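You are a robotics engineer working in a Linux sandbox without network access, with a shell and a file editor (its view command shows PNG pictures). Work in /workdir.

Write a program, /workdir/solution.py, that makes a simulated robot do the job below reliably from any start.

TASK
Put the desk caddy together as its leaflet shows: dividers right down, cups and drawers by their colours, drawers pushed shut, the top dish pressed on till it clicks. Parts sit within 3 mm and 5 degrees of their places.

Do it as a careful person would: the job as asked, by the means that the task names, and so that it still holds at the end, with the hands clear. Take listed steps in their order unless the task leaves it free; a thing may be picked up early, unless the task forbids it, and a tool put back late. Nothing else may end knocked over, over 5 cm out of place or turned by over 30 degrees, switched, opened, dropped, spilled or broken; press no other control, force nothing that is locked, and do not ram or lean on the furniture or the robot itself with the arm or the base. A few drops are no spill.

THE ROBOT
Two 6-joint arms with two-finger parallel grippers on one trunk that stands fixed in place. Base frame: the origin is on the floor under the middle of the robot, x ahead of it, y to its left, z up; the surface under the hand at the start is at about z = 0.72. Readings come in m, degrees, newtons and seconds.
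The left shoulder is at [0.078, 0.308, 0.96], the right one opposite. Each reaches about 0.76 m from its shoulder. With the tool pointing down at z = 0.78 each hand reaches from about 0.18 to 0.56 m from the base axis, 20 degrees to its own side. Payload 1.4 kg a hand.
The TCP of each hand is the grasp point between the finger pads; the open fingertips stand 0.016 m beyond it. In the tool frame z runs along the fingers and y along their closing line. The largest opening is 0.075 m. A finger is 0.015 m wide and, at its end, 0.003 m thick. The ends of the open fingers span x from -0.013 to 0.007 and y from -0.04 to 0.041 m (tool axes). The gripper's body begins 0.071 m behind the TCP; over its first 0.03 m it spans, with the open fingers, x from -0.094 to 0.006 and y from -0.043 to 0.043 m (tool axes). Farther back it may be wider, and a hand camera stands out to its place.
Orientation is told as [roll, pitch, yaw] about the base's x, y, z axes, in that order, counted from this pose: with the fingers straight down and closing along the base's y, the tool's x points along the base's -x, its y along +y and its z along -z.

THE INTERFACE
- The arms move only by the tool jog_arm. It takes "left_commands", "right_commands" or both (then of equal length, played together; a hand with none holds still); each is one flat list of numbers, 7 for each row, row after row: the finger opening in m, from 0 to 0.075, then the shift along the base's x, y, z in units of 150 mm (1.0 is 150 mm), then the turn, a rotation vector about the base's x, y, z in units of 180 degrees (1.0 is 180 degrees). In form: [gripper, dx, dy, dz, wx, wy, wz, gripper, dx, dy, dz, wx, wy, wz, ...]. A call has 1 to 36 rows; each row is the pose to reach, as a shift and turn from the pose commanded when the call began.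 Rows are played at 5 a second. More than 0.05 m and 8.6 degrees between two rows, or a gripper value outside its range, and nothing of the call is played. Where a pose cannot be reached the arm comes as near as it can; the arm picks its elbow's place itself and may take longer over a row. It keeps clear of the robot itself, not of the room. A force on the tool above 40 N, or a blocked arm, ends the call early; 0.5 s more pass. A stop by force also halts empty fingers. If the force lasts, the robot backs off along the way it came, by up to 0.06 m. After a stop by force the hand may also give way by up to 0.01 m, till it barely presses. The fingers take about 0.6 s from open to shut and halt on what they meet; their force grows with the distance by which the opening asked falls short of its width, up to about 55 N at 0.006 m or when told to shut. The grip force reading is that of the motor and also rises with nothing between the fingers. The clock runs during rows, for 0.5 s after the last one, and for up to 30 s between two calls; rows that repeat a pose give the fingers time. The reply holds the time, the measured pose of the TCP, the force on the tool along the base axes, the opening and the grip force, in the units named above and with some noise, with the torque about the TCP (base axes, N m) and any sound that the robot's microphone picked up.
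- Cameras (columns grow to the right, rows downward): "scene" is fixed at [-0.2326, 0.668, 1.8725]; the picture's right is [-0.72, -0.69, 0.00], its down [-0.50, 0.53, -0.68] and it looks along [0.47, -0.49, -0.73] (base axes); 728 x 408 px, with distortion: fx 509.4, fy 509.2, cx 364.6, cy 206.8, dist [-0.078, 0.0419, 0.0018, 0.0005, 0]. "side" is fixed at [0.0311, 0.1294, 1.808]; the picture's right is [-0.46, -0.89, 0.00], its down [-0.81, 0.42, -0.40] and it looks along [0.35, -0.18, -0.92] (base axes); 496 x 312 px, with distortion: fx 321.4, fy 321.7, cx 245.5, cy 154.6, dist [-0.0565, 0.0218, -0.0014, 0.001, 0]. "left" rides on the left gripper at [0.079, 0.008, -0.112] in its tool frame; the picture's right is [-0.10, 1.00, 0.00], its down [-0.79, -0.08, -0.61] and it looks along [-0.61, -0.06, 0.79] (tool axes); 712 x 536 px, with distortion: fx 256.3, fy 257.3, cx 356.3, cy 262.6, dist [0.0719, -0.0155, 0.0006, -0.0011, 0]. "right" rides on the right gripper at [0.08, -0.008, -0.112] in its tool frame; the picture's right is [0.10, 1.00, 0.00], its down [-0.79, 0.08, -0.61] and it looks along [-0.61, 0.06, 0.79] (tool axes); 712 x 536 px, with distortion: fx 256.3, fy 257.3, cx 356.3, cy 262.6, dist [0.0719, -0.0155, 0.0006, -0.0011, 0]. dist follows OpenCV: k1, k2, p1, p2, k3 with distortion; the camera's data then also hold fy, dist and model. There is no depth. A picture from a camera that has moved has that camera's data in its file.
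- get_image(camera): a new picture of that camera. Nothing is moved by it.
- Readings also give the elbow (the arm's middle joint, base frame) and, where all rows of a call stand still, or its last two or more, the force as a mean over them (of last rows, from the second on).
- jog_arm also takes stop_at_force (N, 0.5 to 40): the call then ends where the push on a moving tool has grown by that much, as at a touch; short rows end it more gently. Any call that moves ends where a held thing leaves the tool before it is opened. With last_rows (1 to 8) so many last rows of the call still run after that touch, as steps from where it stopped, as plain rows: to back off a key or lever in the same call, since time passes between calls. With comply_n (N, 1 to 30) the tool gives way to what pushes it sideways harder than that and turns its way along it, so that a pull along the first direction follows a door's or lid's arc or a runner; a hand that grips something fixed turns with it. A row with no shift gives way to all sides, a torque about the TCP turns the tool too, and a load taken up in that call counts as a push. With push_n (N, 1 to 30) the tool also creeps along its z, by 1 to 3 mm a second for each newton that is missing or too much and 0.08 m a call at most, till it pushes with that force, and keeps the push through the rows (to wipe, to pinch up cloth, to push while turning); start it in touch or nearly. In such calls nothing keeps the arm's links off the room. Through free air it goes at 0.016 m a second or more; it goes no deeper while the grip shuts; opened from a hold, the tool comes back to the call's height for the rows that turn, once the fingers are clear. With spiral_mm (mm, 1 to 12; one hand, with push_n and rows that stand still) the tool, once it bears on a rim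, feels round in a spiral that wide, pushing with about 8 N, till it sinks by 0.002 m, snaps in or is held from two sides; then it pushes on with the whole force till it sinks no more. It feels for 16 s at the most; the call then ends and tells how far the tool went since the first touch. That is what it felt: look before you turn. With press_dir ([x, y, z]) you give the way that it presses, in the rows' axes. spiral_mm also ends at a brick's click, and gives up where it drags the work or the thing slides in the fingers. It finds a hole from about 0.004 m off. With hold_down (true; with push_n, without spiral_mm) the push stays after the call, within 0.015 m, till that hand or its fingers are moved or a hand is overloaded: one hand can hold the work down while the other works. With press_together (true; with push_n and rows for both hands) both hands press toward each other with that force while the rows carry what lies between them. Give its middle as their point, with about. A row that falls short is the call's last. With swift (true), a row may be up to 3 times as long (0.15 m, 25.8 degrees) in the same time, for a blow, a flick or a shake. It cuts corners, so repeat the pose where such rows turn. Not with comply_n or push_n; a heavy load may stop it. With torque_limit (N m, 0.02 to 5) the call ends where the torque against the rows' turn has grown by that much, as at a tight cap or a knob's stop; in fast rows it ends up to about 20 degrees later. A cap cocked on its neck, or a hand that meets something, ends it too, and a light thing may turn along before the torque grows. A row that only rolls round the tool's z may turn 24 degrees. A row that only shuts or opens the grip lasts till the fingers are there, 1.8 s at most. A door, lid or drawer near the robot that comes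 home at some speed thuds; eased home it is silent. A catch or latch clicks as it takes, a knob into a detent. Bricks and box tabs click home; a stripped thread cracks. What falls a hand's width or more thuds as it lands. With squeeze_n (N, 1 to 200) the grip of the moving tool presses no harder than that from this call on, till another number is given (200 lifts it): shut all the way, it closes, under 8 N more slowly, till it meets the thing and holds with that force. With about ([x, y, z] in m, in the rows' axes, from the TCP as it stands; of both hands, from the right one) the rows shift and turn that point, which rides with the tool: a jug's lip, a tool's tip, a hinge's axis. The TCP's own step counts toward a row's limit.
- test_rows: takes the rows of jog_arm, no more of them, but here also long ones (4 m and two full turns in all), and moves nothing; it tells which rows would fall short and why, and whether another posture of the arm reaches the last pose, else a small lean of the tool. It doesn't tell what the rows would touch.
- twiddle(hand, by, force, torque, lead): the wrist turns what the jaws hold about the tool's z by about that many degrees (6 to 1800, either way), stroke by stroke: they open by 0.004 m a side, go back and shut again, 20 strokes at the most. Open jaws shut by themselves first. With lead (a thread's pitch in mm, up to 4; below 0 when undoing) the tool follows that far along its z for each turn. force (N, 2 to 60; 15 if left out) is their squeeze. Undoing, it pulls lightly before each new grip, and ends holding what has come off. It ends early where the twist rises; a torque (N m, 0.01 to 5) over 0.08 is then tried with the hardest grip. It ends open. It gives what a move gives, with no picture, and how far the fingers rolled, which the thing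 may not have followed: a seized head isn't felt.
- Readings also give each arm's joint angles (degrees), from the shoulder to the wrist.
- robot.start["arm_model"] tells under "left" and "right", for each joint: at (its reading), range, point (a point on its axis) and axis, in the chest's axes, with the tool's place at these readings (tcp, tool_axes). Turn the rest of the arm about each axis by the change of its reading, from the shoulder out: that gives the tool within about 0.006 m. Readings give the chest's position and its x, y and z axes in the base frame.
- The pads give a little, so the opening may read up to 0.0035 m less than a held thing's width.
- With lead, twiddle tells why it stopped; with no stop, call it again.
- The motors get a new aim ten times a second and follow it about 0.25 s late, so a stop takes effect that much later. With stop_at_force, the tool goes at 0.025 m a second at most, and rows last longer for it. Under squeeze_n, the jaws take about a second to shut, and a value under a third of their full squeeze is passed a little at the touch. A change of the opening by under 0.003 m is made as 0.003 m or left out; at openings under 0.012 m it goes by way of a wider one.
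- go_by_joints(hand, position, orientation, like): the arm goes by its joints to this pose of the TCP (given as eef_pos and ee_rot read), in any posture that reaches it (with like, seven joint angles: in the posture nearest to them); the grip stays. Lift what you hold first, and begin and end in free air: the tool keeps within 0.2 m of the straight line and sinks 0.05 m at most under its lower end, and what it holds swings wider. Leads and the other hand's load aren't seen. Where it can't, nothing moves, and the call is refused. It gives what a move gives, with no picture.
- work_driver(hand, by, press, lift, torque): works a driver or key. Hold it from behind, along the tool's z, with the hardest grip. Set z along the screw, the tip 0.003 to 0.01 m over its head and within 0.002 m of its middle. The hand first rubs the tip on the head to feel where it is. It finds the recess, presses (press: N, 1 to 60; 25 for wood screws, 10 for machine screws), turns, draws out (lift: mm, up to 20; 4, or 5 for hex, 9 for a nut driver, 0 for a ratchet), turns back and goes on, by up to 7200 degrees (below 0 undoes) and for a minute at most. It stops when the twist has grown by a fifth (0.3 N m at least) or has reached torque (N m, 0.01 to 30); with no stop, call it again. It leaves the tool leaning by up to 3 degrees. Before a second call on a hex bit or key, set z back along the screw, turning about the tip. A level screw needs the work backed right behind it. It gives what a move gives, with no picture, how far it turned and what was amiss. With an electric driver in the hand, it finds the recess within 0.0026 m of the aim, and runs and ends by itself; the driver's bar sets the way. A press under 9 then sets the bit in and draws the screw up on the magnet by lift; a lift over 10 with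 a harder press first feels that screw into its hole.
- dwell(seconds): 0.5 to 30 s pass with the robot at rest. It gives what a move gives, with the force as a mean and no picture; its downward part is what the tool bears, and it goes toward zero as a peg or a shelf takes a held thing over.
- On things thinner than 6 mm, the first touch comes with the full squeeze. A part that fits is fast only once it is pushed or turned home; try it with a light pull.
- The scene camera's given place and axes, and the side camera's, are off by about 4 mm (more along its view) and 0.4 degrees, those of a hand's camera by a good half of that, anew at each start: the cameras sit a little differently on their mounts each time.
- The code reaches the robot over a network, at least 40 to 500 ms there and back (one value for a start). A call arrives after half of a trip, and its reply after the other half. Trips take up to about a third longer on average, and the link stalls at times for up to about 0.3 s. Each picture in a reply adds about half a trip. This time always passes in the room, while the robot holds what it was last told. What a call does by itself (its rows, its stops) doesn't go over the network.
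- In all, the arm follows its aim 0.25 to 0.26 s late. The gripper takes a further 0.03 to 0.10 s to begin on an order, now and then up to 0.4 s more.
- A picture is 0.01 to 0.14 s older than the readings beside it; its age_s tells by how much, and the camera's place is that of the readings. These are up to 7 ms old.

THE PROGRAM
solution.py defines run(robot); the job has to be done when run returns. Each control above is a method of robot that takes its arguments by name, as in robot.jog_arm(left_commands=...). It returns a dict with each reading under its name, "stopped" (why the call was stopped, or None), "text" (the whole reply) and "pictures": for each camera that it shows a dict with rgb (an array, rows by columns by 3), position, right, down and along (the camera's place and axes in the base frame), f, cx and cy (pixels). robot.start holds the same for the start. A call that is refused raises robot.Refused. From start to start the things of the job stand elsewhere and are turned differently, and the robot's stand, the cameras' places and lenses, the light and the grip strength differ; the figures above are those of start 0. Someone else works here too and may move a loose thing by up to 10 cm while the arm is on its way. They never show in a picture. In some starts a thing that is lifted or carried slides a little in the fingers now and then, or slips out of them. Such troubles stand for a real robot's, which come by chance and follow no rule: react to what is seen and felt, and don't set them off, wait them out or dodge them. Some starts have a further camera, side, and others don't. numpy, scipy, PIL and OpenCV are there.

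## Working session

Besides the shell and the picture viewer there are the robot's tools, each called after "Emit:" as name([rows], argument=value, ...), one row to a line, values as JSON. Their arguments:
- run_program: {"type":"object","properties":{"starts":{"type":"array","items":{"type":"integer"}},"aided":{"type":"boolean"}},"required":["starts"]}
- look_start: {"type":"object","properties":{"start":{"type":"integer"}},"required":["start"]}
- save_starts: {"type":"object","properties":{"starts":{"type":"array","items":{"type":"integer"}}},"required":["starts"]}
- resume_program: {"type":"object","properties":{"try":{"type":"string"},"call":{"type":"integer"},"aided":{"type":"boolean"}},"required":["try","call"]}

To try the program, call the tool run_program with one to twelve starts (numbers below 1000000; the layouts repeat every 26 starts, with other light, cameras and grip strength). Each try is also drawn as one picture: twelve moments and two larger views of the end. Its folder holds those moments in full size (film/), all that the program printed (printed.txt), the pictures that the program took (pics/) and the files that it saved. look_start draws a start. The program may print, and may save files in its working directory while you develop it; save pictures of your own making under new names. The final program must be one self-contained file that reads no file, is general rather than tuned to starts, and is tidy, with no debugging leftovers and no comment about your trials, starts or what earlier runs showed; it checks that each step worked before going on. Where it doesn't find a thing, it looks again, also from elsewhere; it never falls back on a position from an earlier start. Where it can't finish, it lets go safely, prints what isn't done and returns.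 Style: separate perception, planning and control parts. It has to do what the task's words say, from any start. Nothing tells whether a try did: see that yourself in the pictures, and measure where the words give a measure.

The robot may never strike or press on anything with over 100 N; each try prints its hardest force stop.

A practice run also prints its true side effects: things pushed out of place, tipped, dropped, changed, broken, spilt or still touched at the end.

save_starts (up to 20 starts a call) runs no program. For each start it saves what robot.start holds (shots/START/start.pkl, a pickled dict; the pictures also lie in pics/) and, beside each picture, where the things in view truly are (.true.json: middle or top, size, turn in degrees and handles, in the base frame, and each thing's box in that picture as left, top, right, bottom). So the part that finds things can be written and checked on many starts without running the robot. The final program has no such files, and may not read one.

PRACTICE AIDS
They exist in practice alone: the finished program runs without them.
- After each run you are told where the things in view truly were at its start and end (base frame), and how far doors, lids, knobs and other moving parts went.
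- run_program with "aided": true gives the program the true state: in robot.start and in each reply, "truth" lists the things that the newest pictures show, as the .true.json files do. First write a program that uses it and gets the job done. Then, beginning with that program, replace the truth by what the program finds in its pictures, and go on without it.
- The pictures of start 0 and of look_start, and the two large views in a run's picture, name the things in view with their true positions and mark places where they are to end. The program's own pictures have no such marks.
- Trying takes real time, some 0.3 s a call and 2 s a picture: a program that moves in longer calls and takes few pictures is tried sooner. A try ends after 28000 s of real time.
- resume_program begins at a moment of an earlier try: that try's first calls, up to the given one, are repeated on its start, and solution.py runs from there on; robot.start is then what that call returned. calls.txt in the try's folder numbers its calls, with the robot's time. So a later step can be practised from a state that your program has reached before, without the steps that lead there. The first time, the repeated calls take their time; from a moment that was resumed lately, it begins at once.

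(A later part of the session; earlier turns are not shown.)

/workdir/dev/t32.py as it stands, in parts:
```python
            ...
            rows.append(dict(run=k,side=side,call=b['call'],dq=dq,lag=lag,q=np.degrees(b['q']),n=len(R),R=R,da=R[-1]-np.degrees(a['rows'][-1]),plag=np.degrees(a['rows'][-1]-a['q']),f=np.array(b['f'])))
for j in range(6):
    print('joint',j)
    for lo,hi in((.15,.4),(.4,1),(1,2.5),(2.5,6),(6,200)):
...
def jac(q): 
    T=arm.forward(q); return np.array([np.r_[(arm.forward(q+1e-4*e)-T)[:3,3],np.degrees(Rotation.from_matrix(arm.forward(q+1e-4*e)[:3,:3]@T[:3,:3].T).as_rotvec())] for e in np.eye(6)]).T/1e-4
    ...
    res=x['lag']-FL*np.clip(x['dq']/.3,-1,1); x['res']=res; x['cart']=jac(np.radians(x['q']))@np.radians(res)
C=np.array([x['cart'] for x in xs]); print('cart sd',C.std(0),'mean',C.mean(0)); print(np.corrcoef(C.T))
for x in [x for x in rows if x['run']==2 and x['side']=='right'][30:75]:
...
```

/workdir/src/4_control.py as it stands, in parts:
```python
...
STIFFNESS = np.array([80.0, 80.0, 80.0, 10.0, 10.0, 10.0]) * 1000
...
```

```bash
cd /workdir/dev; python3 - <<'E'
s=open('t32.py').read()
s=s[:s.index("for j in range(6):\n    print('joint'")]+s[s.index("FL=np"):s.index("C=np.array")]+'''
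K=STIFFNESS/1000
for x in rows:
    J=jac(np.radians(x['q'])); J[:3]/=1000; J[3:]=np.radians(J[3:]); x['pf']=-np.linalg.solve(J.T,K*np.radians(x['lag']))[:3]
xs=[x for x in rows if x['q'][2]>-35]
P=np.array([x['pf'] for x in xs]); F=np.array([x['f'] for x in xs]); print(len(xs),'sd pred',P.std(0),'sd meas',F.std(0),'sd diff',(P-F).std(0),'mean diff',(P-F).mean(0),[np.corrcoef(P[:,i],F[:,i])[0,1].round(2) for i in range(3)])
for x in [x for x in xs if x['run']==2 and x['side']=='right'][40:70]: print(x['call'],x['n'],'pred',x['pf'].round(1),'meas',x['f'],'lag',x['lag'])
'''
open('t33.py','w').write(s)
E
OMP_NUM_THREADS=1 python3 t33.py | sed -E 's/ +/ /g'
```

```text
1509 sd pred [4.65 2.76 2.62] sd meas [1.18 0.8 1.34] sd diff [4.13 2.47 1.95] mean diff [-0.09 0.02 -0.01] [np.float64(0.55), np.float64(0.48), np.float64(0.69)]
184 7 pred [-3.3 -1.4 2. ] meas [0.1 0.9 0.4] lag [-0.07 0.85 0.13 -0.59 0.43 -0.14]
185 7 pred [-2.5 -1.1 1.9] meas [0.7 0.5 0.6] lag [-0.06 0.72 0.12 -0.51 0.53 -0. ]
186 7 pred [-1.1 -0.1 1.7] meas [ 0.3 0.4 -0.5] lag [-0.12 0.56 0.19 -0.41 0.56 0.03]
187 6 pred [-0.5 0.4 2.4] meas [-1.4 0. 0.5] lag [-0.16 0.71 0.32 -0.56 0.49 0.05]
188 7 pred [0.2 0.7 2.8] meas [-1.8 -1.2 3.4] lag [-0.15 0.8 0.41 -0.75 0.51 0.1 ]
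189 4 pred [-3.9 -1.8 5.3] meas [2.1 0.4 7. ] lag [-0.09 2.11 0.82 1.76 0.37 0.01]
190 3 pred [-5.2 -2.6 0.4] meas [1.1 1.3 1.1] lag [-0.09 0.41 -0.3 0.17 0.11 0.06]
191 4 pred [-5. -2.8 0.4] meas [-0.7 -0.9 0.4] lag [-0. 0.41 -0.29 0.13 -0.05 0.13]
192 8 pred [-1.7 -0.7 -3.5] meas [ 1.9 0.9 -1.2] lag [-0.09 -0.94 -0.65 0.39 0.06 0.06]
195 4 pred [-0.1 0.1 -2.3] meas [ 0.2 -0.7 -0.8] lag [-0.07 -0.75 -0.41 -0.03 0.06 0.08]
196 17 pred [2. 1.3 0.4] meas [0.9 0.6 0.3] lag [-0.14 -0.26 0.15 -0.4 0.35 -0.14]
198 5 pred [-1.9 -1.8 1.5] meas [-0.3 -0.1 0.3] lag [ 0.19 0.4 0.07 -0.09 -0.35 0.36]
200 7 pred [-1. -0.8 3.3] meas [ 0.3 -0.4 0.8] lag [ 0.11 0.45 0.33 -0.49 -0.1 0.01]
202 7 pred [-1.4 1.5 2.7] meas [ 0. -0.5 0.9] lag [-0.22 0.39 0.18 -0.22 0.47 -0.25]
204 4 pred [-0.6 1.5 1.2] meas [ 0.5 -0.2 0.7] lag [-0.23 0.17 0.11 -0.02 0.32 -0.17]
205 9 pred [ 2.3 2.3 -6. ] meas [-0.6 -0.1 -2.2] lag [-0.28 -0.91 -0.56 0.43 0.44 -0.28]
216 7 pred [0.8 1.4 2.8] meas [0.5 0.7 1.3] lag [-0.2 0.67 0.39 -1.07 0.03 -0.32]
217 7 pred [15.5 10.6 9. ] meas [0.2 1.5 5.1] lag [-0.27 1.11 1.72 -2.75 0.05 -0.36]
218 4 pred [-11.2 -6.1 3.4] meas [1.5 1. 6.3] lag [-0.2 2.52 0.62 2.79 0.63 -0.15]
219 3 pred [-3.4 -1.7 -0.2] meas [3.2 2.6 1.4] lag [-0.1 0.28 -0.11 0.12 0.12 0.07]
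220 4 pred [-11.3 -6.4 -2.5] meas [1.1 0.2 1.7] lag [-0.16 0.28 -0.74 0.48 0.2 0.04]
225 21 pred [ 2.6 1.8 -1.1] meas [ 1.3 -1.2 0. ] lag [-0.39 -0.46 -0.02 -0.02 0.43 -0.64]
227 5 pred [3.7 0.4 2.6] meas [-0.6 -0.3 -0.3] lag [-0.2 0.05 0.65 -0.53 -0.15 -0.26]
229 7 pred [-1.3 1.1 2.8] meas [0.2 0.8 1.2] lag [-0.17 0.59 0.22 -0.28 -0.26 -0.18]
231 7 pred [0.5 0.6 3. ] meas [0. 0.6 1.2] lag [-0.14 0.46 0.38 -0.48 0.02 -0.03]
233 4 pred [0.7 0.2 3.1] meas [0.4 0.3 1.6] lag [-0.09 0.46 0.42 -0.56 -0.1 0.02]
234 9 pred [ 1. 0.2 -4.6] meas [ 0.6 -0.5 -1.4] lag [-0.09 -0.87 -0.53 0.25 -0.13 0.06]
241 4 pred [ 1.3 0.6 -1.9] meas [ 2.7 1.5 -0.7] lag [ 0.09 -0.76 -0.31 0.05 -0.34 -0.22]
242 5 pred [-2.3 -1.5 -3.3] meas [ 0.2 -0.5 -1.3] lag [ 0.02 -0.78 -0.61 0.18 -0.34 -0.23]
243 4 pred [ 1.5 0.9 -1.4] meas [ 2.9 1.3 -0.3] lag [ 0.05 -0.64 -0.23 0.03 -0.36 -0.22]
```

```bash
cd /workdir; ls; ls src dev; wc -l src/*; cat src/1_geometry.py src/2_product.py
```

```text
dev
pics
runs
shots
solution.py
src
start0
tools_summary.py
view
dev:
base0.py
base1.py
body005.pkl
build.py
bundle.py
cams005.pkl
drw005.pkl
edge0.py
ev.py
exp1.py
geo.py
hooks.py
kin.py
lg.sh
logs.py
models0.py
mont.py
off.py
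rp.py
sight.pkl
t1.py
t10.py
t11.py
t12.py
t13.py
t14.py
t15.py
t16.py
t2.py
t20.py
t21.py
t22.py
t23.py
t24.py
t25.py
t26.py
t27.py
t28.py
t29.py
t3.py
t30.py
t31.py
t32.py
t33.py
t4.py
t5.py
t6.py
t7.py
t8.py
t9.py
tray005.pkl

src:
1_geometry.py
2_product.py
3_perception.py
4_control.py
5_job.py
  162 src/1_geometry.py
  103 src/2_product.py
  418 src/3_perception.py
  186 src/4_control.py
  492 src/5_job.py
 1361 total
"""Assembles the desk caddy: dividers, cups, drawers and top dish, in the leaflet's order.

Lengths are millimetres. A pose is a 4 x 4 matrix. The file has five parts:
geometry, the product, perception, arm control, and the planning of the job.
"""
import itertools
from collections import Counter
from dataclasses import dataclass

import cv2
import numpy as np
from numpy.linalg import inv, norm
from scipy.linalg import block_diag
from scipy.optimize import least_squares
from scipy.spatial import ConvexHull
from scipy.spatial.transform import Rotation

# ======================================================================== geometry

DESK = 720.0
FINGERS_DOWN = np.diag([-1.0, 1.0, -1.0, 1.0])


def frame(rotation, position):
    pose = np.eye(4)
    pose[:3, :3], pose[:3, 3] = rotation, position
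    return pose


def at(x=0.0, y=0.0, z=0.0, roll=0.0, pitch=0.0, yaw=0.0):
    """A pose from a shift and turns (degrees) about x, then y, then z."""
    return frame(Rotation.from_euler('xyz', [roll, pitch, yaw], degrees=True).as_matrix(), [x, y, z])


def about(point, **turns):
    """A turn about a point."""
    return at(*point, **turns) @ at(*-np.asarray(point, float))


def twist(vector):
    return frame(Rotation.from_rotvec(vector[3:]).as_matrix(), vector[:3])


def untwist(pose):
    return np.r_[pose[:3, 3], Rotation.from_matrix(pose[:3, :3]).as_rotvec()]


def apply(pose, points):
    return np.asarray(points, float) @ pose[:3, :3].T + pose[:3, 3]


def unit(vectors):
    return vectors / (norm(vectors, axis=-1, keepdims=True) + 1e-12)


def yaw_of(pose):
    return np.degrees(np.arctan2(pose[1, 0], pose[0, 0]))


def apart(a, b):
    """The distance and the angle (degrees) between two poses."""
    step = untwist(inv(a) @ b)
    return norm(step[:3]), np.degrees(norm(step[3:]))


def line(a, b, step=5.0, turn=2.0):
    """Poses along the straight way from a to b, without a."""
    distance, angle = apart(a, b)
    count = int(max(1, np.ceil(distance / step), np.ceil(angle / turn)))
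    whole = untwist(inv(a) @ b)
    return [a @ twist(whole * (i + 1) / count) for i in range(count)]


def tool_pose(x, y, z, heading=0.0, tilt=0.0, lean=0.0):
    """Fingers down at a point. They tilt toward the heading, and lean toward its left."""
    return at(x, y, z, yaw=heading) @ at(roll=lean) @ at(pitch=-tilt) @ FINGERS_DOWN


def prism(outline, axis, low, high):
    """The corners of a convex outline drawn out along an axis."""
    flat = np.array(outline, float)
    return np.vstack([np.insert(flat, axis, low, axis=1), np.insert(flat, axis, high, axis=1)])


def box(x0, x1, y0, y1, z0, z1):
    return prism([(x0, y0), (x1, y0), (x1, y1), (x0, y1)], 2, z0, z1)


class Shape:
    """A union of convex solids, with points sampled along its creases."""
    SPACING = 1.5

    def __init__(self, solids, creases=True):
        planes = [np.unique(ConvexHull(s).equations.round(6), axis=0) for s in solids]
        most = max(map(len, planes))
        self.planes = np.array([np.vstack([p] + [p[:1]] * (most - len(p))) for p in planes], np.float32)
        self.corners = np.vstack(solids)
        self.low, self.high = self.corners.min(0), self.corners.max(0)
        self.middle = (self.low + self.high) / 2
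        if creases:
            self._sample_creases(solids)

    def _sample_creases(self, prisms):
        points, ways, ranks = [], [], []
        for corners in prisms:
            n = len(corners) // 2
            for i in range(n):
                j = (i + 1) % n
                for a, b in (corners[[i, j]], corners[[i + n, j + n]], corners[[i, i + n]]):
                    count = int(norm(b - a) / self.SPACING)
                    points += [a + (b - a) * (k + 0.5) / count for k in range(count)]
                    ways += [unit(b - a)] * count
                    ranks += [k - count // 2 for k in range(count)]
        points, ways = np.array(points), np.array(ways)
        u = unit(np.cross(ways, [0.31, 0.52, 0.79]))
        v = np.cross(ways, u)
        filled = np.mean([self.contains(points + 0.1 * (np.cos(a) * u + np.sin(a) * v))
                          for a in np.linspace(0.05, 0.05 + 2 * np.pi, 24, endpoint=False)], axis=0)
        keep = np.zeros(len(points), bool)
        keep[np.unique(np.c_[points, ways ** 2].round(1), axis=0, return_index=True)[1]] = True
        keep &= filled < 0.43
        self.points, self.ways, self.ranks = points[keep], ways[keep], np.array(ranks)[keep]

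    def contains(self, points):
        heights = np.tensordot(points, self.planes[..., :3], (1, 2)) + self.planes[..., 3]
        return (heights <= 0).all(2).any(1)

    def cast(self, origin, rays):
        """How far each ray goes before it meets the shape, and the normal there."""
        depth, normal = np.full(len(rays), np.inf), np.zeros((len(rays), 3))
        a, b = (self.low - origin) / (rays + 1e-12), (self.high - origin) / (rays + 1e-12)
        near = np.flatnonzero(np.minimum(a, b).max(1) <= np.maximum(a, b).min(1))
        if len(near):
            slope = np.tensordot(rays[near].astype(np.float32), self.planes[..., :3], (1, 2)) + np.float32(1e-9)
            reach = -(self.planes[..., :3] @ origin + self.planes[..., 3]).astype(np.float32) / slope
            entries = np.where(slope < 0, reach, -np.inf)
            entry, leave = entries.max(2), np.where(slope > 0, reach, np.inf).min(2)
            entry[(entry > leave) | (entry < 0)] = np.inf
            rows, solid = np.arange(len(near)), entry.argmin(1)
            depth[near] = entry[rows, solid]
            normal[near] = self.planes[solid, entries[rows, solid].argmax(1), :3]
        return depth, normal


class Thing:
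    """A rigid thing. Its pose is kept relative to what carries it: a tray, the body or a hand."""

    def __init__(self, name, shape, colour, parent=None, local=None):
        self.name, self.shape, self.colour = name, shape, np.array(colour, float)
        self.parent, self.local = parent, np.eye(4) if local is None else local

    @property
    def pose(self):
        return self.local if self.parent is None else self.parent.pose @ self.local

    def put(self, pose, parent):
        self.parent, self.local = parent, pose if parent is None else inv(parent.pose) @ pose

    def moves_with(self, other):
        return other is self or other is self.parent or (
            isinstance(self.parent, Thing) and self.parent.moves_with(other))


# ======================================================================== the product
# Each thing has its origin in the middle of its underside, x to the right and y to the rear.

DESK_COLOUR = (1.0, 1.0, 1.0)
COLOURS = {'cream': (2.8, 2.7, 2.36), 'teal': (0.65, 1.0, 1.0), 'steel': (1.45, 1.6, 1.68),
           'grey': (1.68, 1.82, 1.88), 'blue': (0.6, 1.0, 1.6), 'pink': (1.55, 0.98, 1.08),
           'red': (1.55, 0.57, 0.51), 'yellow': (2.3, 1.8, 0.6), 'green': (0.81, 1.52, 0.96),
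           'black': (0.92, 0.92, 0.9)}
FLOOR = 4.0
TOWER_X, BAY_X = -90.0, 28.5


def body_solids():
    solids = [box(-120, 120, -60, 60, 0, 4), box(-120, -117, -60, 60, 4, 100), box(-63, -60, -60, 60, 4, 100),
              box(-117, -63, 57, 60, 4, 100), box(-117, -63, -60, -57, 94, 100),
              box(-60, 117, -60, -57, 4, 42), box(-60, 117, 57, 60, 4, 78),
              prism([(-60, 4), (60, 4), (60, 78), (-60, 42)], 0, 117, 120)]
    solids += [box(-117, -63, -60, 57, z, z + 3) for z in (31, 61, 91)]
    for (y, height), x, side in itertools.product(((-19, 44), (19, 60)), (-60, 113), (-1, 1)):
        solids.append(box(x, x + 4, y + 1.9 * side, y + 5 * side, 4, height))
    return solids


def long_divider_solids(height, slot_floor):
    solids = [box(-88, 88, -1.5, 1.5, 0, slot_floor),
              prism([(-27.5, slot_floor), (27.5, slot_floor), (27.5, height - 2), (25.5, height),
                     (-25.5, height), (-27.5, height - 2)], 1, -1.5, 1.5)]
    for s in (-1, 1):
        solids.append(prism([(88 * s, slot_floor), (31.5 * s, slot_floor), (31.5 * s, height - 2),
                             (33.5 * s, height), (88 * s, height)], 1, -1.5, 1.5))
    return solids


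def cross_divider_solids():
    ys, feet = (-56.5, -21, -17, 17, 21, 56.5), (0, 27, 0, 36, 0)
    tops = [59 + y * 34 / 113 for y in ys]
    return [prism([(ys[i], z), (ys[i + 1], z), (ys[i + 1], tops[i + 1]), (ys[i], tops[i])], 0, -1.5, 1.5)
            for i, z in enumerate(feet)]


def ring(width, depth, inset, corner):
    """The outline of a rectangle whose corners are cut off."""
    a, b, c = width / 2 - inset, depth / 2 - inset, max(corner - 0.6 * inset, 0.3)
    return [(c - a, -b), (a - c, -b), (a, c - b), (a, b - c), (a - c, b), (c - a, b), (-a, b - c), (-a, c - b)]


def tub_solids(width, depth, height, wall, corner, floor, draft):
    """An open box with rounded corners, whose sides draw in by a draft toward the bottom."""
    def level(z, inset):
        return np.insert(ring(width, depth, inset + draft * (1 - z / height), corner + 0.6 * draft * (1 - z / height)),
                         2, z, axis=1)
    walls = [np.vstack([np.vstack([level(z, 0)[[i - 1, i]], level(z, wall)[[i, i - 1]]]) for z in (floor, height)])
             for i in range(8)]
    return [np.vstack([level(0, 0), level(floor, 0)])] + walls


def drawer_solids():
    nose = np.vstack([box(-26.5, 26.5, 51, 51, 0, 25.7)[[0, 1, 5, 4]], box(-25.2, 25.2, 57, 57, 1.3, 24.4)[[0, 1, 5, 4]]])
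    return [box(-26.5, 26.5, -59, 51, 0, 3), box(-26.5, -23.5, -59, 51, 3, 25.7), box(23.5, 26.5, -59, 51, 3, 25.7),
            box(-23.5, 23.5, -59, -56, 3, 25.7), box(-9, 9, -71, -59, 8, 18), nose]


def holder_solids():
    solids = []
    for side in (-1, 1):
        solids += [box(-15, 15, y + 2 * side, y + 6.7 * side, 4, 18) for y in (80, 130)]
        solids += [box(x + 2 * side, x + 6.7 * side, -27, 3, 4, 18) for x in (-35, 35)]
    return solids


def finger_corners(side):
    """A finger and a small margin, in tool axes, with its pad at y = 0."""
    sections = ((17.5, -5, 5), (0, -20, 9), (-20, -40, 16), (-40, -63, 25), (-62, -88, 30))
    return np.array([(x, y * side, z) for z, far, thick in sections for x in (far, 9) for y in (-1, thick)], float)


class Kit:
    """The caddy's parts, where they are packed, and where the leaflet puts them."""

    def __init__(self):
        tray = tub_solids(200, 330, 10.7, 2.5, 7, FLOOR, 0)
        self.body = Thing('body', Shape(body_solids()), COLOURS['cream'])
        self.dividers_tray = Thing('dividers tray', Shape(tray + holder_solids()), COLOURS['teal'])
        self.drawers_tray = Thing('drawers tray', Shape(tray), COLOURS['teal'])
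        cross = Shape(cross_divider_solids())
        drawer = Shape(drawer_solids())
        right, left = self.dividers_tray, self.drawers_tray
        leaflet = (
            ('low long divider', Shape(long_divider_solids(54, 26)), 'steel', right, (0, 80), (BAY_X, -19, FLOOR)),
            ('tall long divider', Shape(long_divider_solids(70, 34)), 'steel', right, (0, 130), (BAY_X, 19, FLOOR)),
            ('left cross divider', cross, 'steel', right, (-35, -12), (BAY_X - 29.5, 0, FLOOR)),
            ('right cross divider', cross, 'steel', right, (35, -12), (BAY_X + 29.5, 0, FLOOR)),
            ('blue cup', Shape(tub_solids(54, 34, 98, 2, 2.6, 2, 1.7)), 'blue', right, (-45, -122), (BAY_X, 38.7, FLOOR)),
            ('pink cup', Shape(tub_solids(54, 34, 74, 2, 2.6, 2, 1.7)), 'pink', right, (45, -122), (BAY_X, -38.7, FLOOR)),
            ('red drawer', drawer, 'red', left, (-43, -69.5), (TOWER_X, 0, 4)),
            ('yellow drawer', drawer, 'yellow', left, (43, -69.5), (TOWER_X, 0, 34)),
            ('green drawer', drawer, 'green', left, (-43, 85.5), (TOWER_X, 0, 64)),
            ('top dish', Shape(tub_solids(53, 113, 22, 2, 2.3, 2, 2)), 'grey', left, (43, 82), (TOWER_X, 0, 94)))
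        self.parts = [Thing(name, shape, COLOURS[colour], tray, at(*packed, FLOOR))
                      for name, shape, colour, tray, packed, _ in leaflet]
        self.seats = {row[0]: at(*row[-1]) for row in leaflet}
```

```bash
cd /workdir; cat src/3_perception.py | head -520
```

```text
# ======================================================================== perception
# Things are found by their colour and then measured by fitting their model's edges to the pictures.

RANDOM = np.random.default_rng(0)
MOSTLY_HUE = np.eye(3) - 0.87 / 3


def doubt(shift, turn, pivot=np.eye(4)):
    """The covariance of a pose, from standard deviations (mm, degrees) along and about the axes of a pivot."""
    spread = np.r_[np.broadcast_to(shift, 3), np.radians(np.broadcast_to(turn, 3))] + 1e-5
    axes = pivot[:3, :3]
    root = np.block([[axes, np.cross(pivot[:3, 3], axes.T).T], [np.zeros((3, 3)), axes]]) * spread
    return root @ root.T


def flat_doubt(shift, turn):
    """The doubt about a thing that stands on something level."""
    return doubt((shift, shift, 0), (0, 0, turn))


def camera_pose(picture):
    axes = np.array([picture['right'], picture['down'], picture['along']], float).T
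    return frame(Rotation.from_matrix(axes).as_matrix(), np.array(picture['position']) * 1000)


class View:
    """A picture, the camera that took it, and the things that may stand in it."""

    def __init__(self, picture, owner, things):
        self.owner, self.things = owner, things
        self.image = cv2.GaussianBlur(picture['rgb'].astype(np.float32), (0, 0), 0.7)
        self.size = np.array(self.image.shape[1::-1])
        self.focal = np.array([picture['f'], picture.get('fy', picture['f'])])
        self.centre = np.array([picture['cx'], picture['cy']]) - 0.5
        self.distortion = picture.get('dist', np.zeros(5))

    def project(self, points):
        local = apply(inv(self.owner.camera), points)
        x, y = np.moveaxis(local[..., :2] / np.maximum(local[..., 2:], 1.0), -1, 0).clip(-2, 2)
        k1, k2, p1, p2, k3 = self.distortion
        r2 = np.minimum(x * x + y * y, 4)
        gain = 1 + r2 * (k1 + r2 * (k2 + r2 * k3))
        bent = np.stack([x * gain + 2 * p1 * x * y + p2 * (r2 + 2 * x * x),
                         y * gain + 2 * p2 * x * y + p1 * (r2 + 2 * y * y)], -1)
        return np.where(local[..., 2:] > 15, self.centre + self.focal * bent, -1e4)

    def inside(self, pixels, margin=0):
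        return ((pixels >= margin) & (pixels <= self.size - 1 - margin)).all(-1)

    def trace(self, rays):
        """For each ray from the camera: the depth, the thing met (-1 the desk, -2 unknown) and its normal."""
        origin = self.owner.camera[:3, 3]
        depth = (DESK - 0.5 - origin[2]) / np.minimum(rays[:, 2], -1e-6)
        ahead = origin[0] + depth * rays[:, 0]
        met, normals = np.where((ahead > 250) & (ahead < 740), -1, -2), np.tile([0.0, 0, 1], (len(rays), 1))
        for k, thing in enumerate(self.things):
            pose = thing.pose
            reach, normal = thing.shape.cast(apply(inv(pose), origin), rays @ pose[:3, :3])
            nearer = reach < depth
            depth[nearer], met[nearer], normals[nearer] = reach[nearer], k, normal[nearer] @ pose[:3, :3].T
        return depth, met, normals

    def likeness(self, colour):
        """How well each pixel fits a colour, taking the grey desk and gripper as the reference."""
        grid = np.mgrid[-1.1:1.1:40j, -0.9:0.9:30j].reshape(2, -1).T
        rays = unit(np.c_[grid, np.ones(len(grid))]) @ self.owner.camera[:3, :3].T
        met = self.trace(rays)[1]
        pixels = self.project(self.owner.camera[:3, 3] + 100 * rays)
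        grey = np.array([t.name == 'hand' for t in self.things] + [False, True])[met] & self.inside(pixels)
        reference = np.median(self.image[tuple(pixels[grey].astype(int).T[::-1])], axis=0)
        error = np.log((cv2.GaussianBlur(self.image, (0, 0), 1.0) + 2) / (reference + 2) / colour)
        hue = np.log(colour) - np.log(colour).mean()
        bright = error.mean(2)
        along = error @ unit(hue)
        aside = error @ np.cross(unit(hue), unit(np.ones(3)))
        return np.exp(-0.5 * ((bright / 0.55) ** 2 + (along / (0.05 + 0.4 * norm(hue))) ** 2
                              + (aside / (0.05 + 0.15 * norm(hue))) ** 2))


class Outline:
    """The edges of some things that a view should show, and the contrast expected across each."""

    def __init__(self, view, things, gap=3.0):
        self.view, self.things = view, things
        origin = view.owner.camera[:3, 3]
        points = np.vstack([apply(t.pose, t.shape.points) for t in things])
        ways = np.vstack([t.shape.ways @ t.pose[:3, :3].T for t in things])
        ranks = np.concatenate([t.shape.ranks for t in things])
        whose = np.repeat(np.arange(len(things)), [len(t.shape.ranks) for t in things])
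        pixels = view.project(points)
        along = view.project(points + ways) - pixels
        stride = 2 ** np.ceil(np.log2(np.maximum(gap / (Shape.SPACING * norm(along, axis=1) + 0.05), 1)))
        keep = np.flatnonzero(view.inside(pixels, 5) & (ranks % stride == 0))
        keep = keep[view.trace(unit(points[keep] - origin))[0] > norm(points[keep] - origin, axis=1) - 0.4]
        points, ways, pixels, whose = points[keep], ways[keep], pixels[keep], whose[keep]
        across = unit(along[keep])[:, ::-1] * [-1, 1]
        slopes = np.stack([((view.project(points + 0.1 * e) - pixels) * across).sum(1) * 10 for e in np.eye(3)], 1)
        aside = unit(np.cross(ways, points - origin))
        aside *= 0.6 / ((slopes * aside).sum(1, keepdims=True) + 1e-9)
        contrast, worth = self._expect(np.array([view.things.index(t) for t in things])[whose], unit(points - origin),
                                       view.trace(unit(points - aside - origin)),
                                       view.trace(unit(points + aside - origin)))
        keep = worth > 0
        self.points, self.pixels, self.across, self.whose = points[keep], pixels[keep], across[keep], whose[keep]
        self.slopes, self.contrast, self.worth = slopes[keep], contrast[keep], worth[keep]

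    def __len__(self):
        return len(self.points)

    def _expect(self, own, rays, before, after):
        """The step in log colour across each edge (zero where its sign is unknown) and how much the edge counts."""
        things = self.view.things
        colours = np.log([t.colour for t in things] + [DESK_COLOUR] * 2)
        hands = np.array([t.name == 'hand' for t in things] + [False] * 2)
        (depth_a, met_a, normal_a), (depth_b, met_b, normal_b) = before, after
        jump = np.abs(depth_b - depth_a) > 5
        front = np.where(jump, np.sign(depth_a - depth_b), 0)
        shading = 0.25 * (normal_b - normal_a)[:, 2] + 0.15 * front * np.where(front > 0, normal_b.T, normal_a.T)[2]
        contrast = colours[met_b] - colours[met_a] + shading[:, None]
        strong = norm(contrast, axis=1)
        grazing = (met_a == own) & ((normal_a * rays).sum(1) > -0.2) | (met_b == own) & ((normal_b * rays).sum(1) > -0.2)
        unsure = (met_a == -2) | (met_b == -2) | (strong < 0.2) | (grazing & (met_a == met_b))
        worth = np.where(unsure | grazing, 0.35, np.clip(0.4 + 0.6 * strong, 0, 1))
        rounded = (met_a == met_b) & ~jump & ((normal_a * normal_b).sum(1) > 0.5)
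        worth[((met_a != own) & (met_b != own)) | hands[met_a] | hands[met_b] | rounded] = 0
        return np.where(unsure[:, None], 0, contrast), worth

    def jacobian(self, nodes):
        """How far each edge moves across itself, in pixels, as each node is nudged in its own axes."""
        blocks = []
        for node in nodes:
            sign = np.array([[int(t.moves_with(node)) - int(node is self.view.owner)] for t in self.things])
            pose, slopes = node.pose, self.slopes * sign[self.whose]
            blocks += [slopes @ pose[:3, :3], np.cross(self.points - pose[:3, 3], slopes) @ pose[:3, :3]]
        return np.hstack(blocks)

    def find_steps(self, centres, reach, most):
        """The places (pixels across each edge) and strengths of the fitting colour steps in the picture."""
        places = centres[:, None] + np.arange(-reach - 1, reach + 1.01, 0.5)
        pixels = self.pixels[:, None] + places[..., None] * self.across[:, None]
        along = (self.across[:, ::-1] * [1.5, -1.5])[:, None]
        profile = sum(cv2.remap(self.view.image, (pixels + k * along).astype(np.float32), None, cv2.INTER_CUBIC,
                                borderMode=cv2.BORDER_REPLICATE) for k in (-1, 0, 1)) / 3
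        slope = profile[:, 2:] - profile[:, :-2]
        steep = norm(slope, axis=2)
        before, here, after = steep[:, :-2], steep[:, 1:-1], steep[:, 2:]
        places = places[:, 2:-2] + 0.25 * (before - after) / np.minimum(before - 2 * here + after, -1e-6)
        relative = slope[:, 1:-1] / (np.maximum(profile[:, 2:-2], 0) + 12)
        height = norm(relative, axis=2)
        expected = norm(self.contrast, axis=1, keepdims=True)
        agree = (unit(relative @ MOSTLY_HUE) * unit(self.contrast @ MOSTLY_HUE)[:, None]).sum(2)
        agree = np.where(expected > 0, agree.clip(0), 1)
        strength = agree * height ** 2 / (height ** 2 + (0.025 + 0.04 * expected) ** 2)
        strength *= (here >= before) & (here > after) & self.view.inside(pixels[:, 2:-2], 2)
        best = np.argsort(-strength, axis=1)[:, :most]
        return np.take_along_axis(places, best, 1), np.take_along_axis(strength, best, 1)


def attract(places, strengths, offsets, width):
    """For edges lying at these offsets: how sure each is to be on a step, and how far off that step is."""
    gaps = places - offsets[..., None]
    likeness = strengths * np.exp(-0.5 * (gaps / width) ** 2)
    total = likeness.sum(-1)
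    return total / (total + 0.25), (likeness * gaps).sum(-1) / (total + 1e-9), likeness.max(-1)


def best_offsets(worth, centres, basis, places, strengths):
    """Searches the shifts centres + basis @ z, z about normal, for the one that puts most edges on steps."""
    some = np.arange(len(worth))[::max(1, len(worth) // 130)]
    centres_all, basis_all = centres, basis
    centres, basis, places, strengths = centres[some], basis[some], places[some], strengths[some]
    worth = worth[some] / worth[some].sum()

    def merit(z, width):
        return attract(places, strengths, centres + z @ basis.T, width)[2] @ worth - 0.004 * (z * z).sum(1)

    spread = np.sqrt((basis ** 2).sum(1).mean())
    width = np.clip(0.3 * spread, 1.2, 6)
    z = RANDOM.normal(size=(int(np.clip(200 * spread, 100, 2000)), basis.shape[1])) * 1.3
    z[0] = 0
    z = z[np.r_[0, np.argsort(-merit(z, width))[:30]]]
    for width in np.geomspace(width, 0.9, 12):
        sure, gaps, _ = attract(places, strengths, centres + z @ basis.T, width)
        weighted = (sure * worth * 40 / width ** 2)[..., None] * basis
        pull = (weighted * gaps[..., None]).sum(1) - z
        z += np.linalg.solve(weighted.transpose(0, 2, 1) @ basis + np.eye(basis.shape[1]), pull[..., None])[..., 0]
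    return centres_all + basis_all @ z[merit(z, 1.0).argmax()]


def match(outlines, centres, basis=None):
    """Matches outlines to their pictures, within the shifts of a basis if there is one.

    Gives, for each edge, how sure the match is, its offset in pixels and how well it fits."""
    reach = 3 if basis is None else int(np.clip(3 * np.percentile(norm(basis, axis=1), 80) + 3, 4, 45))
    pieces = np.split(centres, np.cumsum([len(o) for o in outlines]))
    places, strengths = map(np.vstack, zip(*(o.find_steps(c, reach, 3 + reach // 6) for o, c in zip(outlines, pieces))))
    if basis is not None:
        centres = best_offsets(np.concatenate([o.worth for o in outlines]), centres, basis, places, strengths)
    sure, gaps, likeness = attract(places, strengths, centres, 1.0)
    return sure, centres + gaps, likeness


@dataclass
class Fit:
    """For each thing, the share of its edges that were found and how many were looked for."""
    support: dict
    amount: dict
    information: np.ndarray

    def saw(self, thing, least=0.4):
        return self.support.get(thing, 0) >= least

    def overall(self, things):
        amounts = [self.amount.get(t, 0) for t in things]
        return np.dot(amounts, [self.support.get(t, 0) for t in things]) / (sum(amounts) + 20)


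def fit_edges(stages, doubts, rounds=4):
    """Corrects the poses of doubtful things and hands so that the things' edges lie on the pictures' edges.

    A stage is some things and the views they are matched in, within the doubt that earlier stages have left."""
    nodes = list(doubts)
    prior, moved = block_diag(*(inv(doubts[n]) for n in nodes)), np.zeros(6 * len(nodes))
    for round_number in range(rounds):
        searching = round_number < rounds - 2
        normal, pull = prior.copy(), -prior @ moved
        found, amount = Counter(), Counter()
        for things, views in stages:
            outlines = [o for o in (Outline(v, things, 5.0 if searching else 3.0) for v in views) if o.worth.sum() > 5]
            if not outlines:
                continue
            jacobian = np.vstack([o.jacobian(nodes) for o in outlines])
            centres, basis = np.zeros(len(jacobian)), None
            if searching:
                room = np.linalg.cholesky(inv(prior + 0.05 * (normal - prior)))
                u, s, _ = np.linalg.svd(jacobian @ room, full_matrices=False)
                basis = (u * s)[:, :9]
                if round_number:
                    basis *= min(1.0, 3.0 / np.sqrt((basis ** 2).sum(1).mean() + 1e-9))
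                else:
                    centres = jacobian @ np.linalg.solve(normal, pull)
            sure, offsets, likeness = match(outlines, centres, basis)
            for outline, (k, thing) in itertools.product(outlines, enumerate(things)):
                worth = np.concatenate([o.worth * (o.whose == k) * (o is outline) for o in outlines])
                found[thing] += likeness @ worth
                amount[thing] += worth.sum()
                if likeness @ worth > 0.3 * worth.sum() + 0.5:
                    weights = sure * worth / (0.25 + sure @ worth / 120)
                    normal += jacobian.T @ (weights[:, None] * jacobian)
                    pull += jacobian.T @ (weights * offsets)
        step = np.linalg.solve(normal, pull)
        moved += step
        for node, nudge in zip(nodes, step.reshape(-1, 6)):
            node.local = node.local @ twist(nudge)
    return Fit({t: found[t] / (amount[t] + 2) for t in found}, amount, normal)


def colour_guesses(view, group, rest, reach, turn, count):
    """The best places, by colour alone, for a group whose first thing rests like `rest`, within a reach and a turn."""
    probes = []
    for thing in group:
        shape = thing.shape
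        points = shape.points[RANDOM.integers(len(shape.points), size=30 + 90 // len(group))] - shape.middle
        half = (shape.high - shape.low) / 2
        inner = points * RANDOM.uniform(0.2, 0.8, (len(points), 1)) ** 0.33
        outer = points * (1 + (5 + 0.06 * half.max()) / half)
        pose = rest @ inv(group[0].pose) @ thing.pose
        probes.append((cv2.GaussianBlur(view.likeness(thing.colour), (0, 0), 2.0),
                       apply(pose, shape.middle + np.array([inner, outer])) - rest[:3, 3]))
    size = (group[0].shape.high - group[0].shape.low).max()
    steps = np.arange(-reach, reach + 1, 3 + size / 60)
    shifts = np.array([(x, y, 0) for x in steps for y in steps]) + rest[:3, 3]
    yaws = np.arange(-turn, turn + 1, np.clip(1200 / size, 4, 10))
    scores = np.zeros((len(yaws), len(shifts)))
    for (i, yaw), (likeness, points) in itertools.product(enumerate(yaws), probes):
        pixels = view.project(shifts[:, None, None] + apply(at(yaw=yaw), points))
        column, row = np.moveaxis(pixels.round().clip(0, view.size - 1).astype(int), -1, 0)
        seen = view.inside(pixels)
        means = (likeness[row, column] * seen).sum(2) / (seen.sum(2) + 0.3 * points.shape[1])
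        scores[i] += means[:, 0] - 0.8 * means[:, 1]
    guesses = []
    for _ in range(count):
        i, j = np.unravel_index(scores.argmax(), scores.shape)
        guesses.append(frame(at(yaw=yaws[i])[:3, :3] @ rest[:3, :3], shifts[j]))
        scores[np.ix_(np.abs(yaws - yaws[i]) < 11, norm(shifts - shifts[j], axis=1) < 8 + size / 20)] = -9
    return guesses


def search(view, group, rests, reach, turn, doubts, count=4):
    """Looks widely for the first thing of a group, and leaves it at the best place if it was found."""
    thing = group[0]
    before = {node: node.local for node in [thing, *doubts]}
    best, best_score = before, 0.38
    thing.put(at(z=-1000), thing.parent)
    for guess in [g for rest in rests for g in colour_guesses(view, group, rest, reach, turn, count)]:
        thing.put(guess, thing.parent)
        upright = np.abs(guess[2, :3])
        score = fit_edges([(group, [view])], {thing: doubt(7 * (1 - upright), 5 * upright), **doubts}, 5).overall(group)
        if score > best_score:
            best, best_score = {node: node.local for node in before}, score
        for node, local in before.items():
            node.local = local
    for node, local in best.items():
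        node.local = local
    return best is not before


@dataclass
class Sighting:
    """Where a hand's camera stood relative to a thing, at some joint readings."""
    arm: object
    joints: np.ndarray
    thing: Thing
    camera: np.ndarray
    whitener: np.ndarray


def calibrate(arms, sightings):
    """Finds each arm's joint zero errors and camera mount, and the places of the sighted things."""
    things = list(dict.fromkeys(s.thing for s in sightings))
    spread = np.r_[np.radians([0.8, 1.3, 1.5, 2.0, 2.0, 2.5]), 1.5, 1.5, 3.0, np.radians([0.25] * 3)]

    def unpack(x):
        errors = x[:12 * len(arms)].reshape(-1, 12) * spread
        places = x[12 * len(arms):].reshape(-1, 3)
        return ({arm: (e[:6], arm.told_mount @ twist(e[6:])) for arm, e in zip(arms, errors)},
                {t: at(px, py, DESK, yaw=yaw) for t, (px, py, yaw) in zip(things, places)})

    def residuals(x):
        models, places = unpack(x)
        out = [x[:12 * len(arms)]]
        for s in sightings:
            offsets, mount = models[s.arm]
            miss = s.whitener @ untwist(mount @ inv(places[s.thing] @ s.camera) @ s.arm.forward(s.joints + offsets))
            out.append(miss / (1 + miss @ miss / 25) ** 0.25)
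        return np.concatenate(out)

    start = np.concatenate([np.zeros(12 * len(arms))] + [[*t.pose[:2, 3], yaw_of(t.pose)] for t in things])
    models, places = unpack(least_squares(residuals, start, x_scale='jac', max_nfev=25).x)
    for arm, (offsets, mount) in models.items():
        arm.offsets, arm.mount, arm.local = offsets, mount, np.eye(4)
    for thing, pose in places.items():
        thing.local = pose


class Scene:
    """What the robot knows of the things on the desk, and its ways to learn more."""

    def __init__(self, kit, arms):
        self.kit, self.arms = kit, arms
        self.known, self.sightings = [], []

    def view(self, arm):
        return View(arm.picture(), arm, self.known + [t for a in self.arms for t in (*a.fingers, a.palm)])

    def group(self, base):
        """A tray with what is still packed on it, or the body."""
        return [base] + [p for p in self.kit.parts if p.parent is base and base is not self.kit.body]

    def discover(self, arm, base, x, y):
        """Searches a picture for the body or a tray in a wide region round (x, y)."""
        group = self.group(base)
        self.known += [t for t in [base] + self.kit.parts if t.moves_with(base) and t not in self.known]
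        found = search(self.view(arm), group, [at(x, y, DESK, yaw=-90)], 150, 48, {arm: doubt(5, 2)})
        dev_say('  discover', base.name, found, dev_pose(base.pose))  #dev
        return found

    def seek(self, arm, part, x, y):
        """Searches a picture for a loose part in a wide region round (x, y)."""
        found = search(self.view(arm), [part], [at(x, y, DESK + FLOOR)], 140, 180, {arm: doubt(2, 0.5)})
        if found:
            part.put(part.pose, None)
        dev_say('  seek', part.name, found, dev_pose(part.pose))  #dev
        return found

    def sight(self, arm, base):
        """Takes a picture of the body or a tray to calibrate the arm by."""
        view, group = self.view(arm), self.group(base)
        fit = [fit_edges([(group, [view])], {arm: doubt(8, turn)}) for turn in (3, 1.5)][-1]
        dev_fit('sight', [view], fit)  #dev
        if fit.overall(group) < 0.45:
            return False
        whitener = np.linalg.cholesky(inv(inv(fit.information) + doubt(0.9, 0.2))).T
        self.sightings.append(Sighting(arm, arm.joints, base, inv(base.pose) @ arm.camera, whitener))
        calibrate(self.arms, self.sightings)
        return True

    def forget(self, base):
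        """Ties the sightings so far to the place where a thing stood, as it may have been moved since."""
        former = Thing(base.name, base.shape, base.colour, local=base.pose)
        for sighting in self.sightings:
            if sighting.thing is base:
                sighting.thing = former

    def look(self, arms, base, part=None, part_doubts=(None,), base_doubt=flat_doubt(3, 1.5)):
        """Measures the hands, the body or a tray, and a part against each other.

        Each further doubt about the part is tried only while the fit is poor."""
        views = [self.view(arm) for arm in arms]
        doubts = {base: base_doubt, **{arm: doubt(2.5, 0.5) for arm in arms}}
        stages = [([t for t in self.group(base) if t is not part], [view]) for view in views]
        stages += [([part], views)] if part else []
        before = {node: node.local for node in [*doubts, part or base]}
        results = []
        for rank, part_doubt in enumerate(part_doubts):
            if not rank: dev_before(views, stages, {**doubts, part or base: part_doubt if part else base_doubt})  #dev
            fit = fit_edges(stages, {**doubts, part: part_doubt} if part else doubts)
            results.append((fit.support.get(part or base, 0) - 0.03 * rank, fit, {n: n.local for n in before}))
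            for node, local in before.items():
                node.local = local
            if fit.saw(part or base, 0.5):
                break
        _, fit, found = max(results, key=lambda result: result[0])
        for node in before if fit.saw(part or base, 0.25) else ():
            node.local = found[node]
        dev_fit('look', views, fit, part)  #dev
        return fit
```

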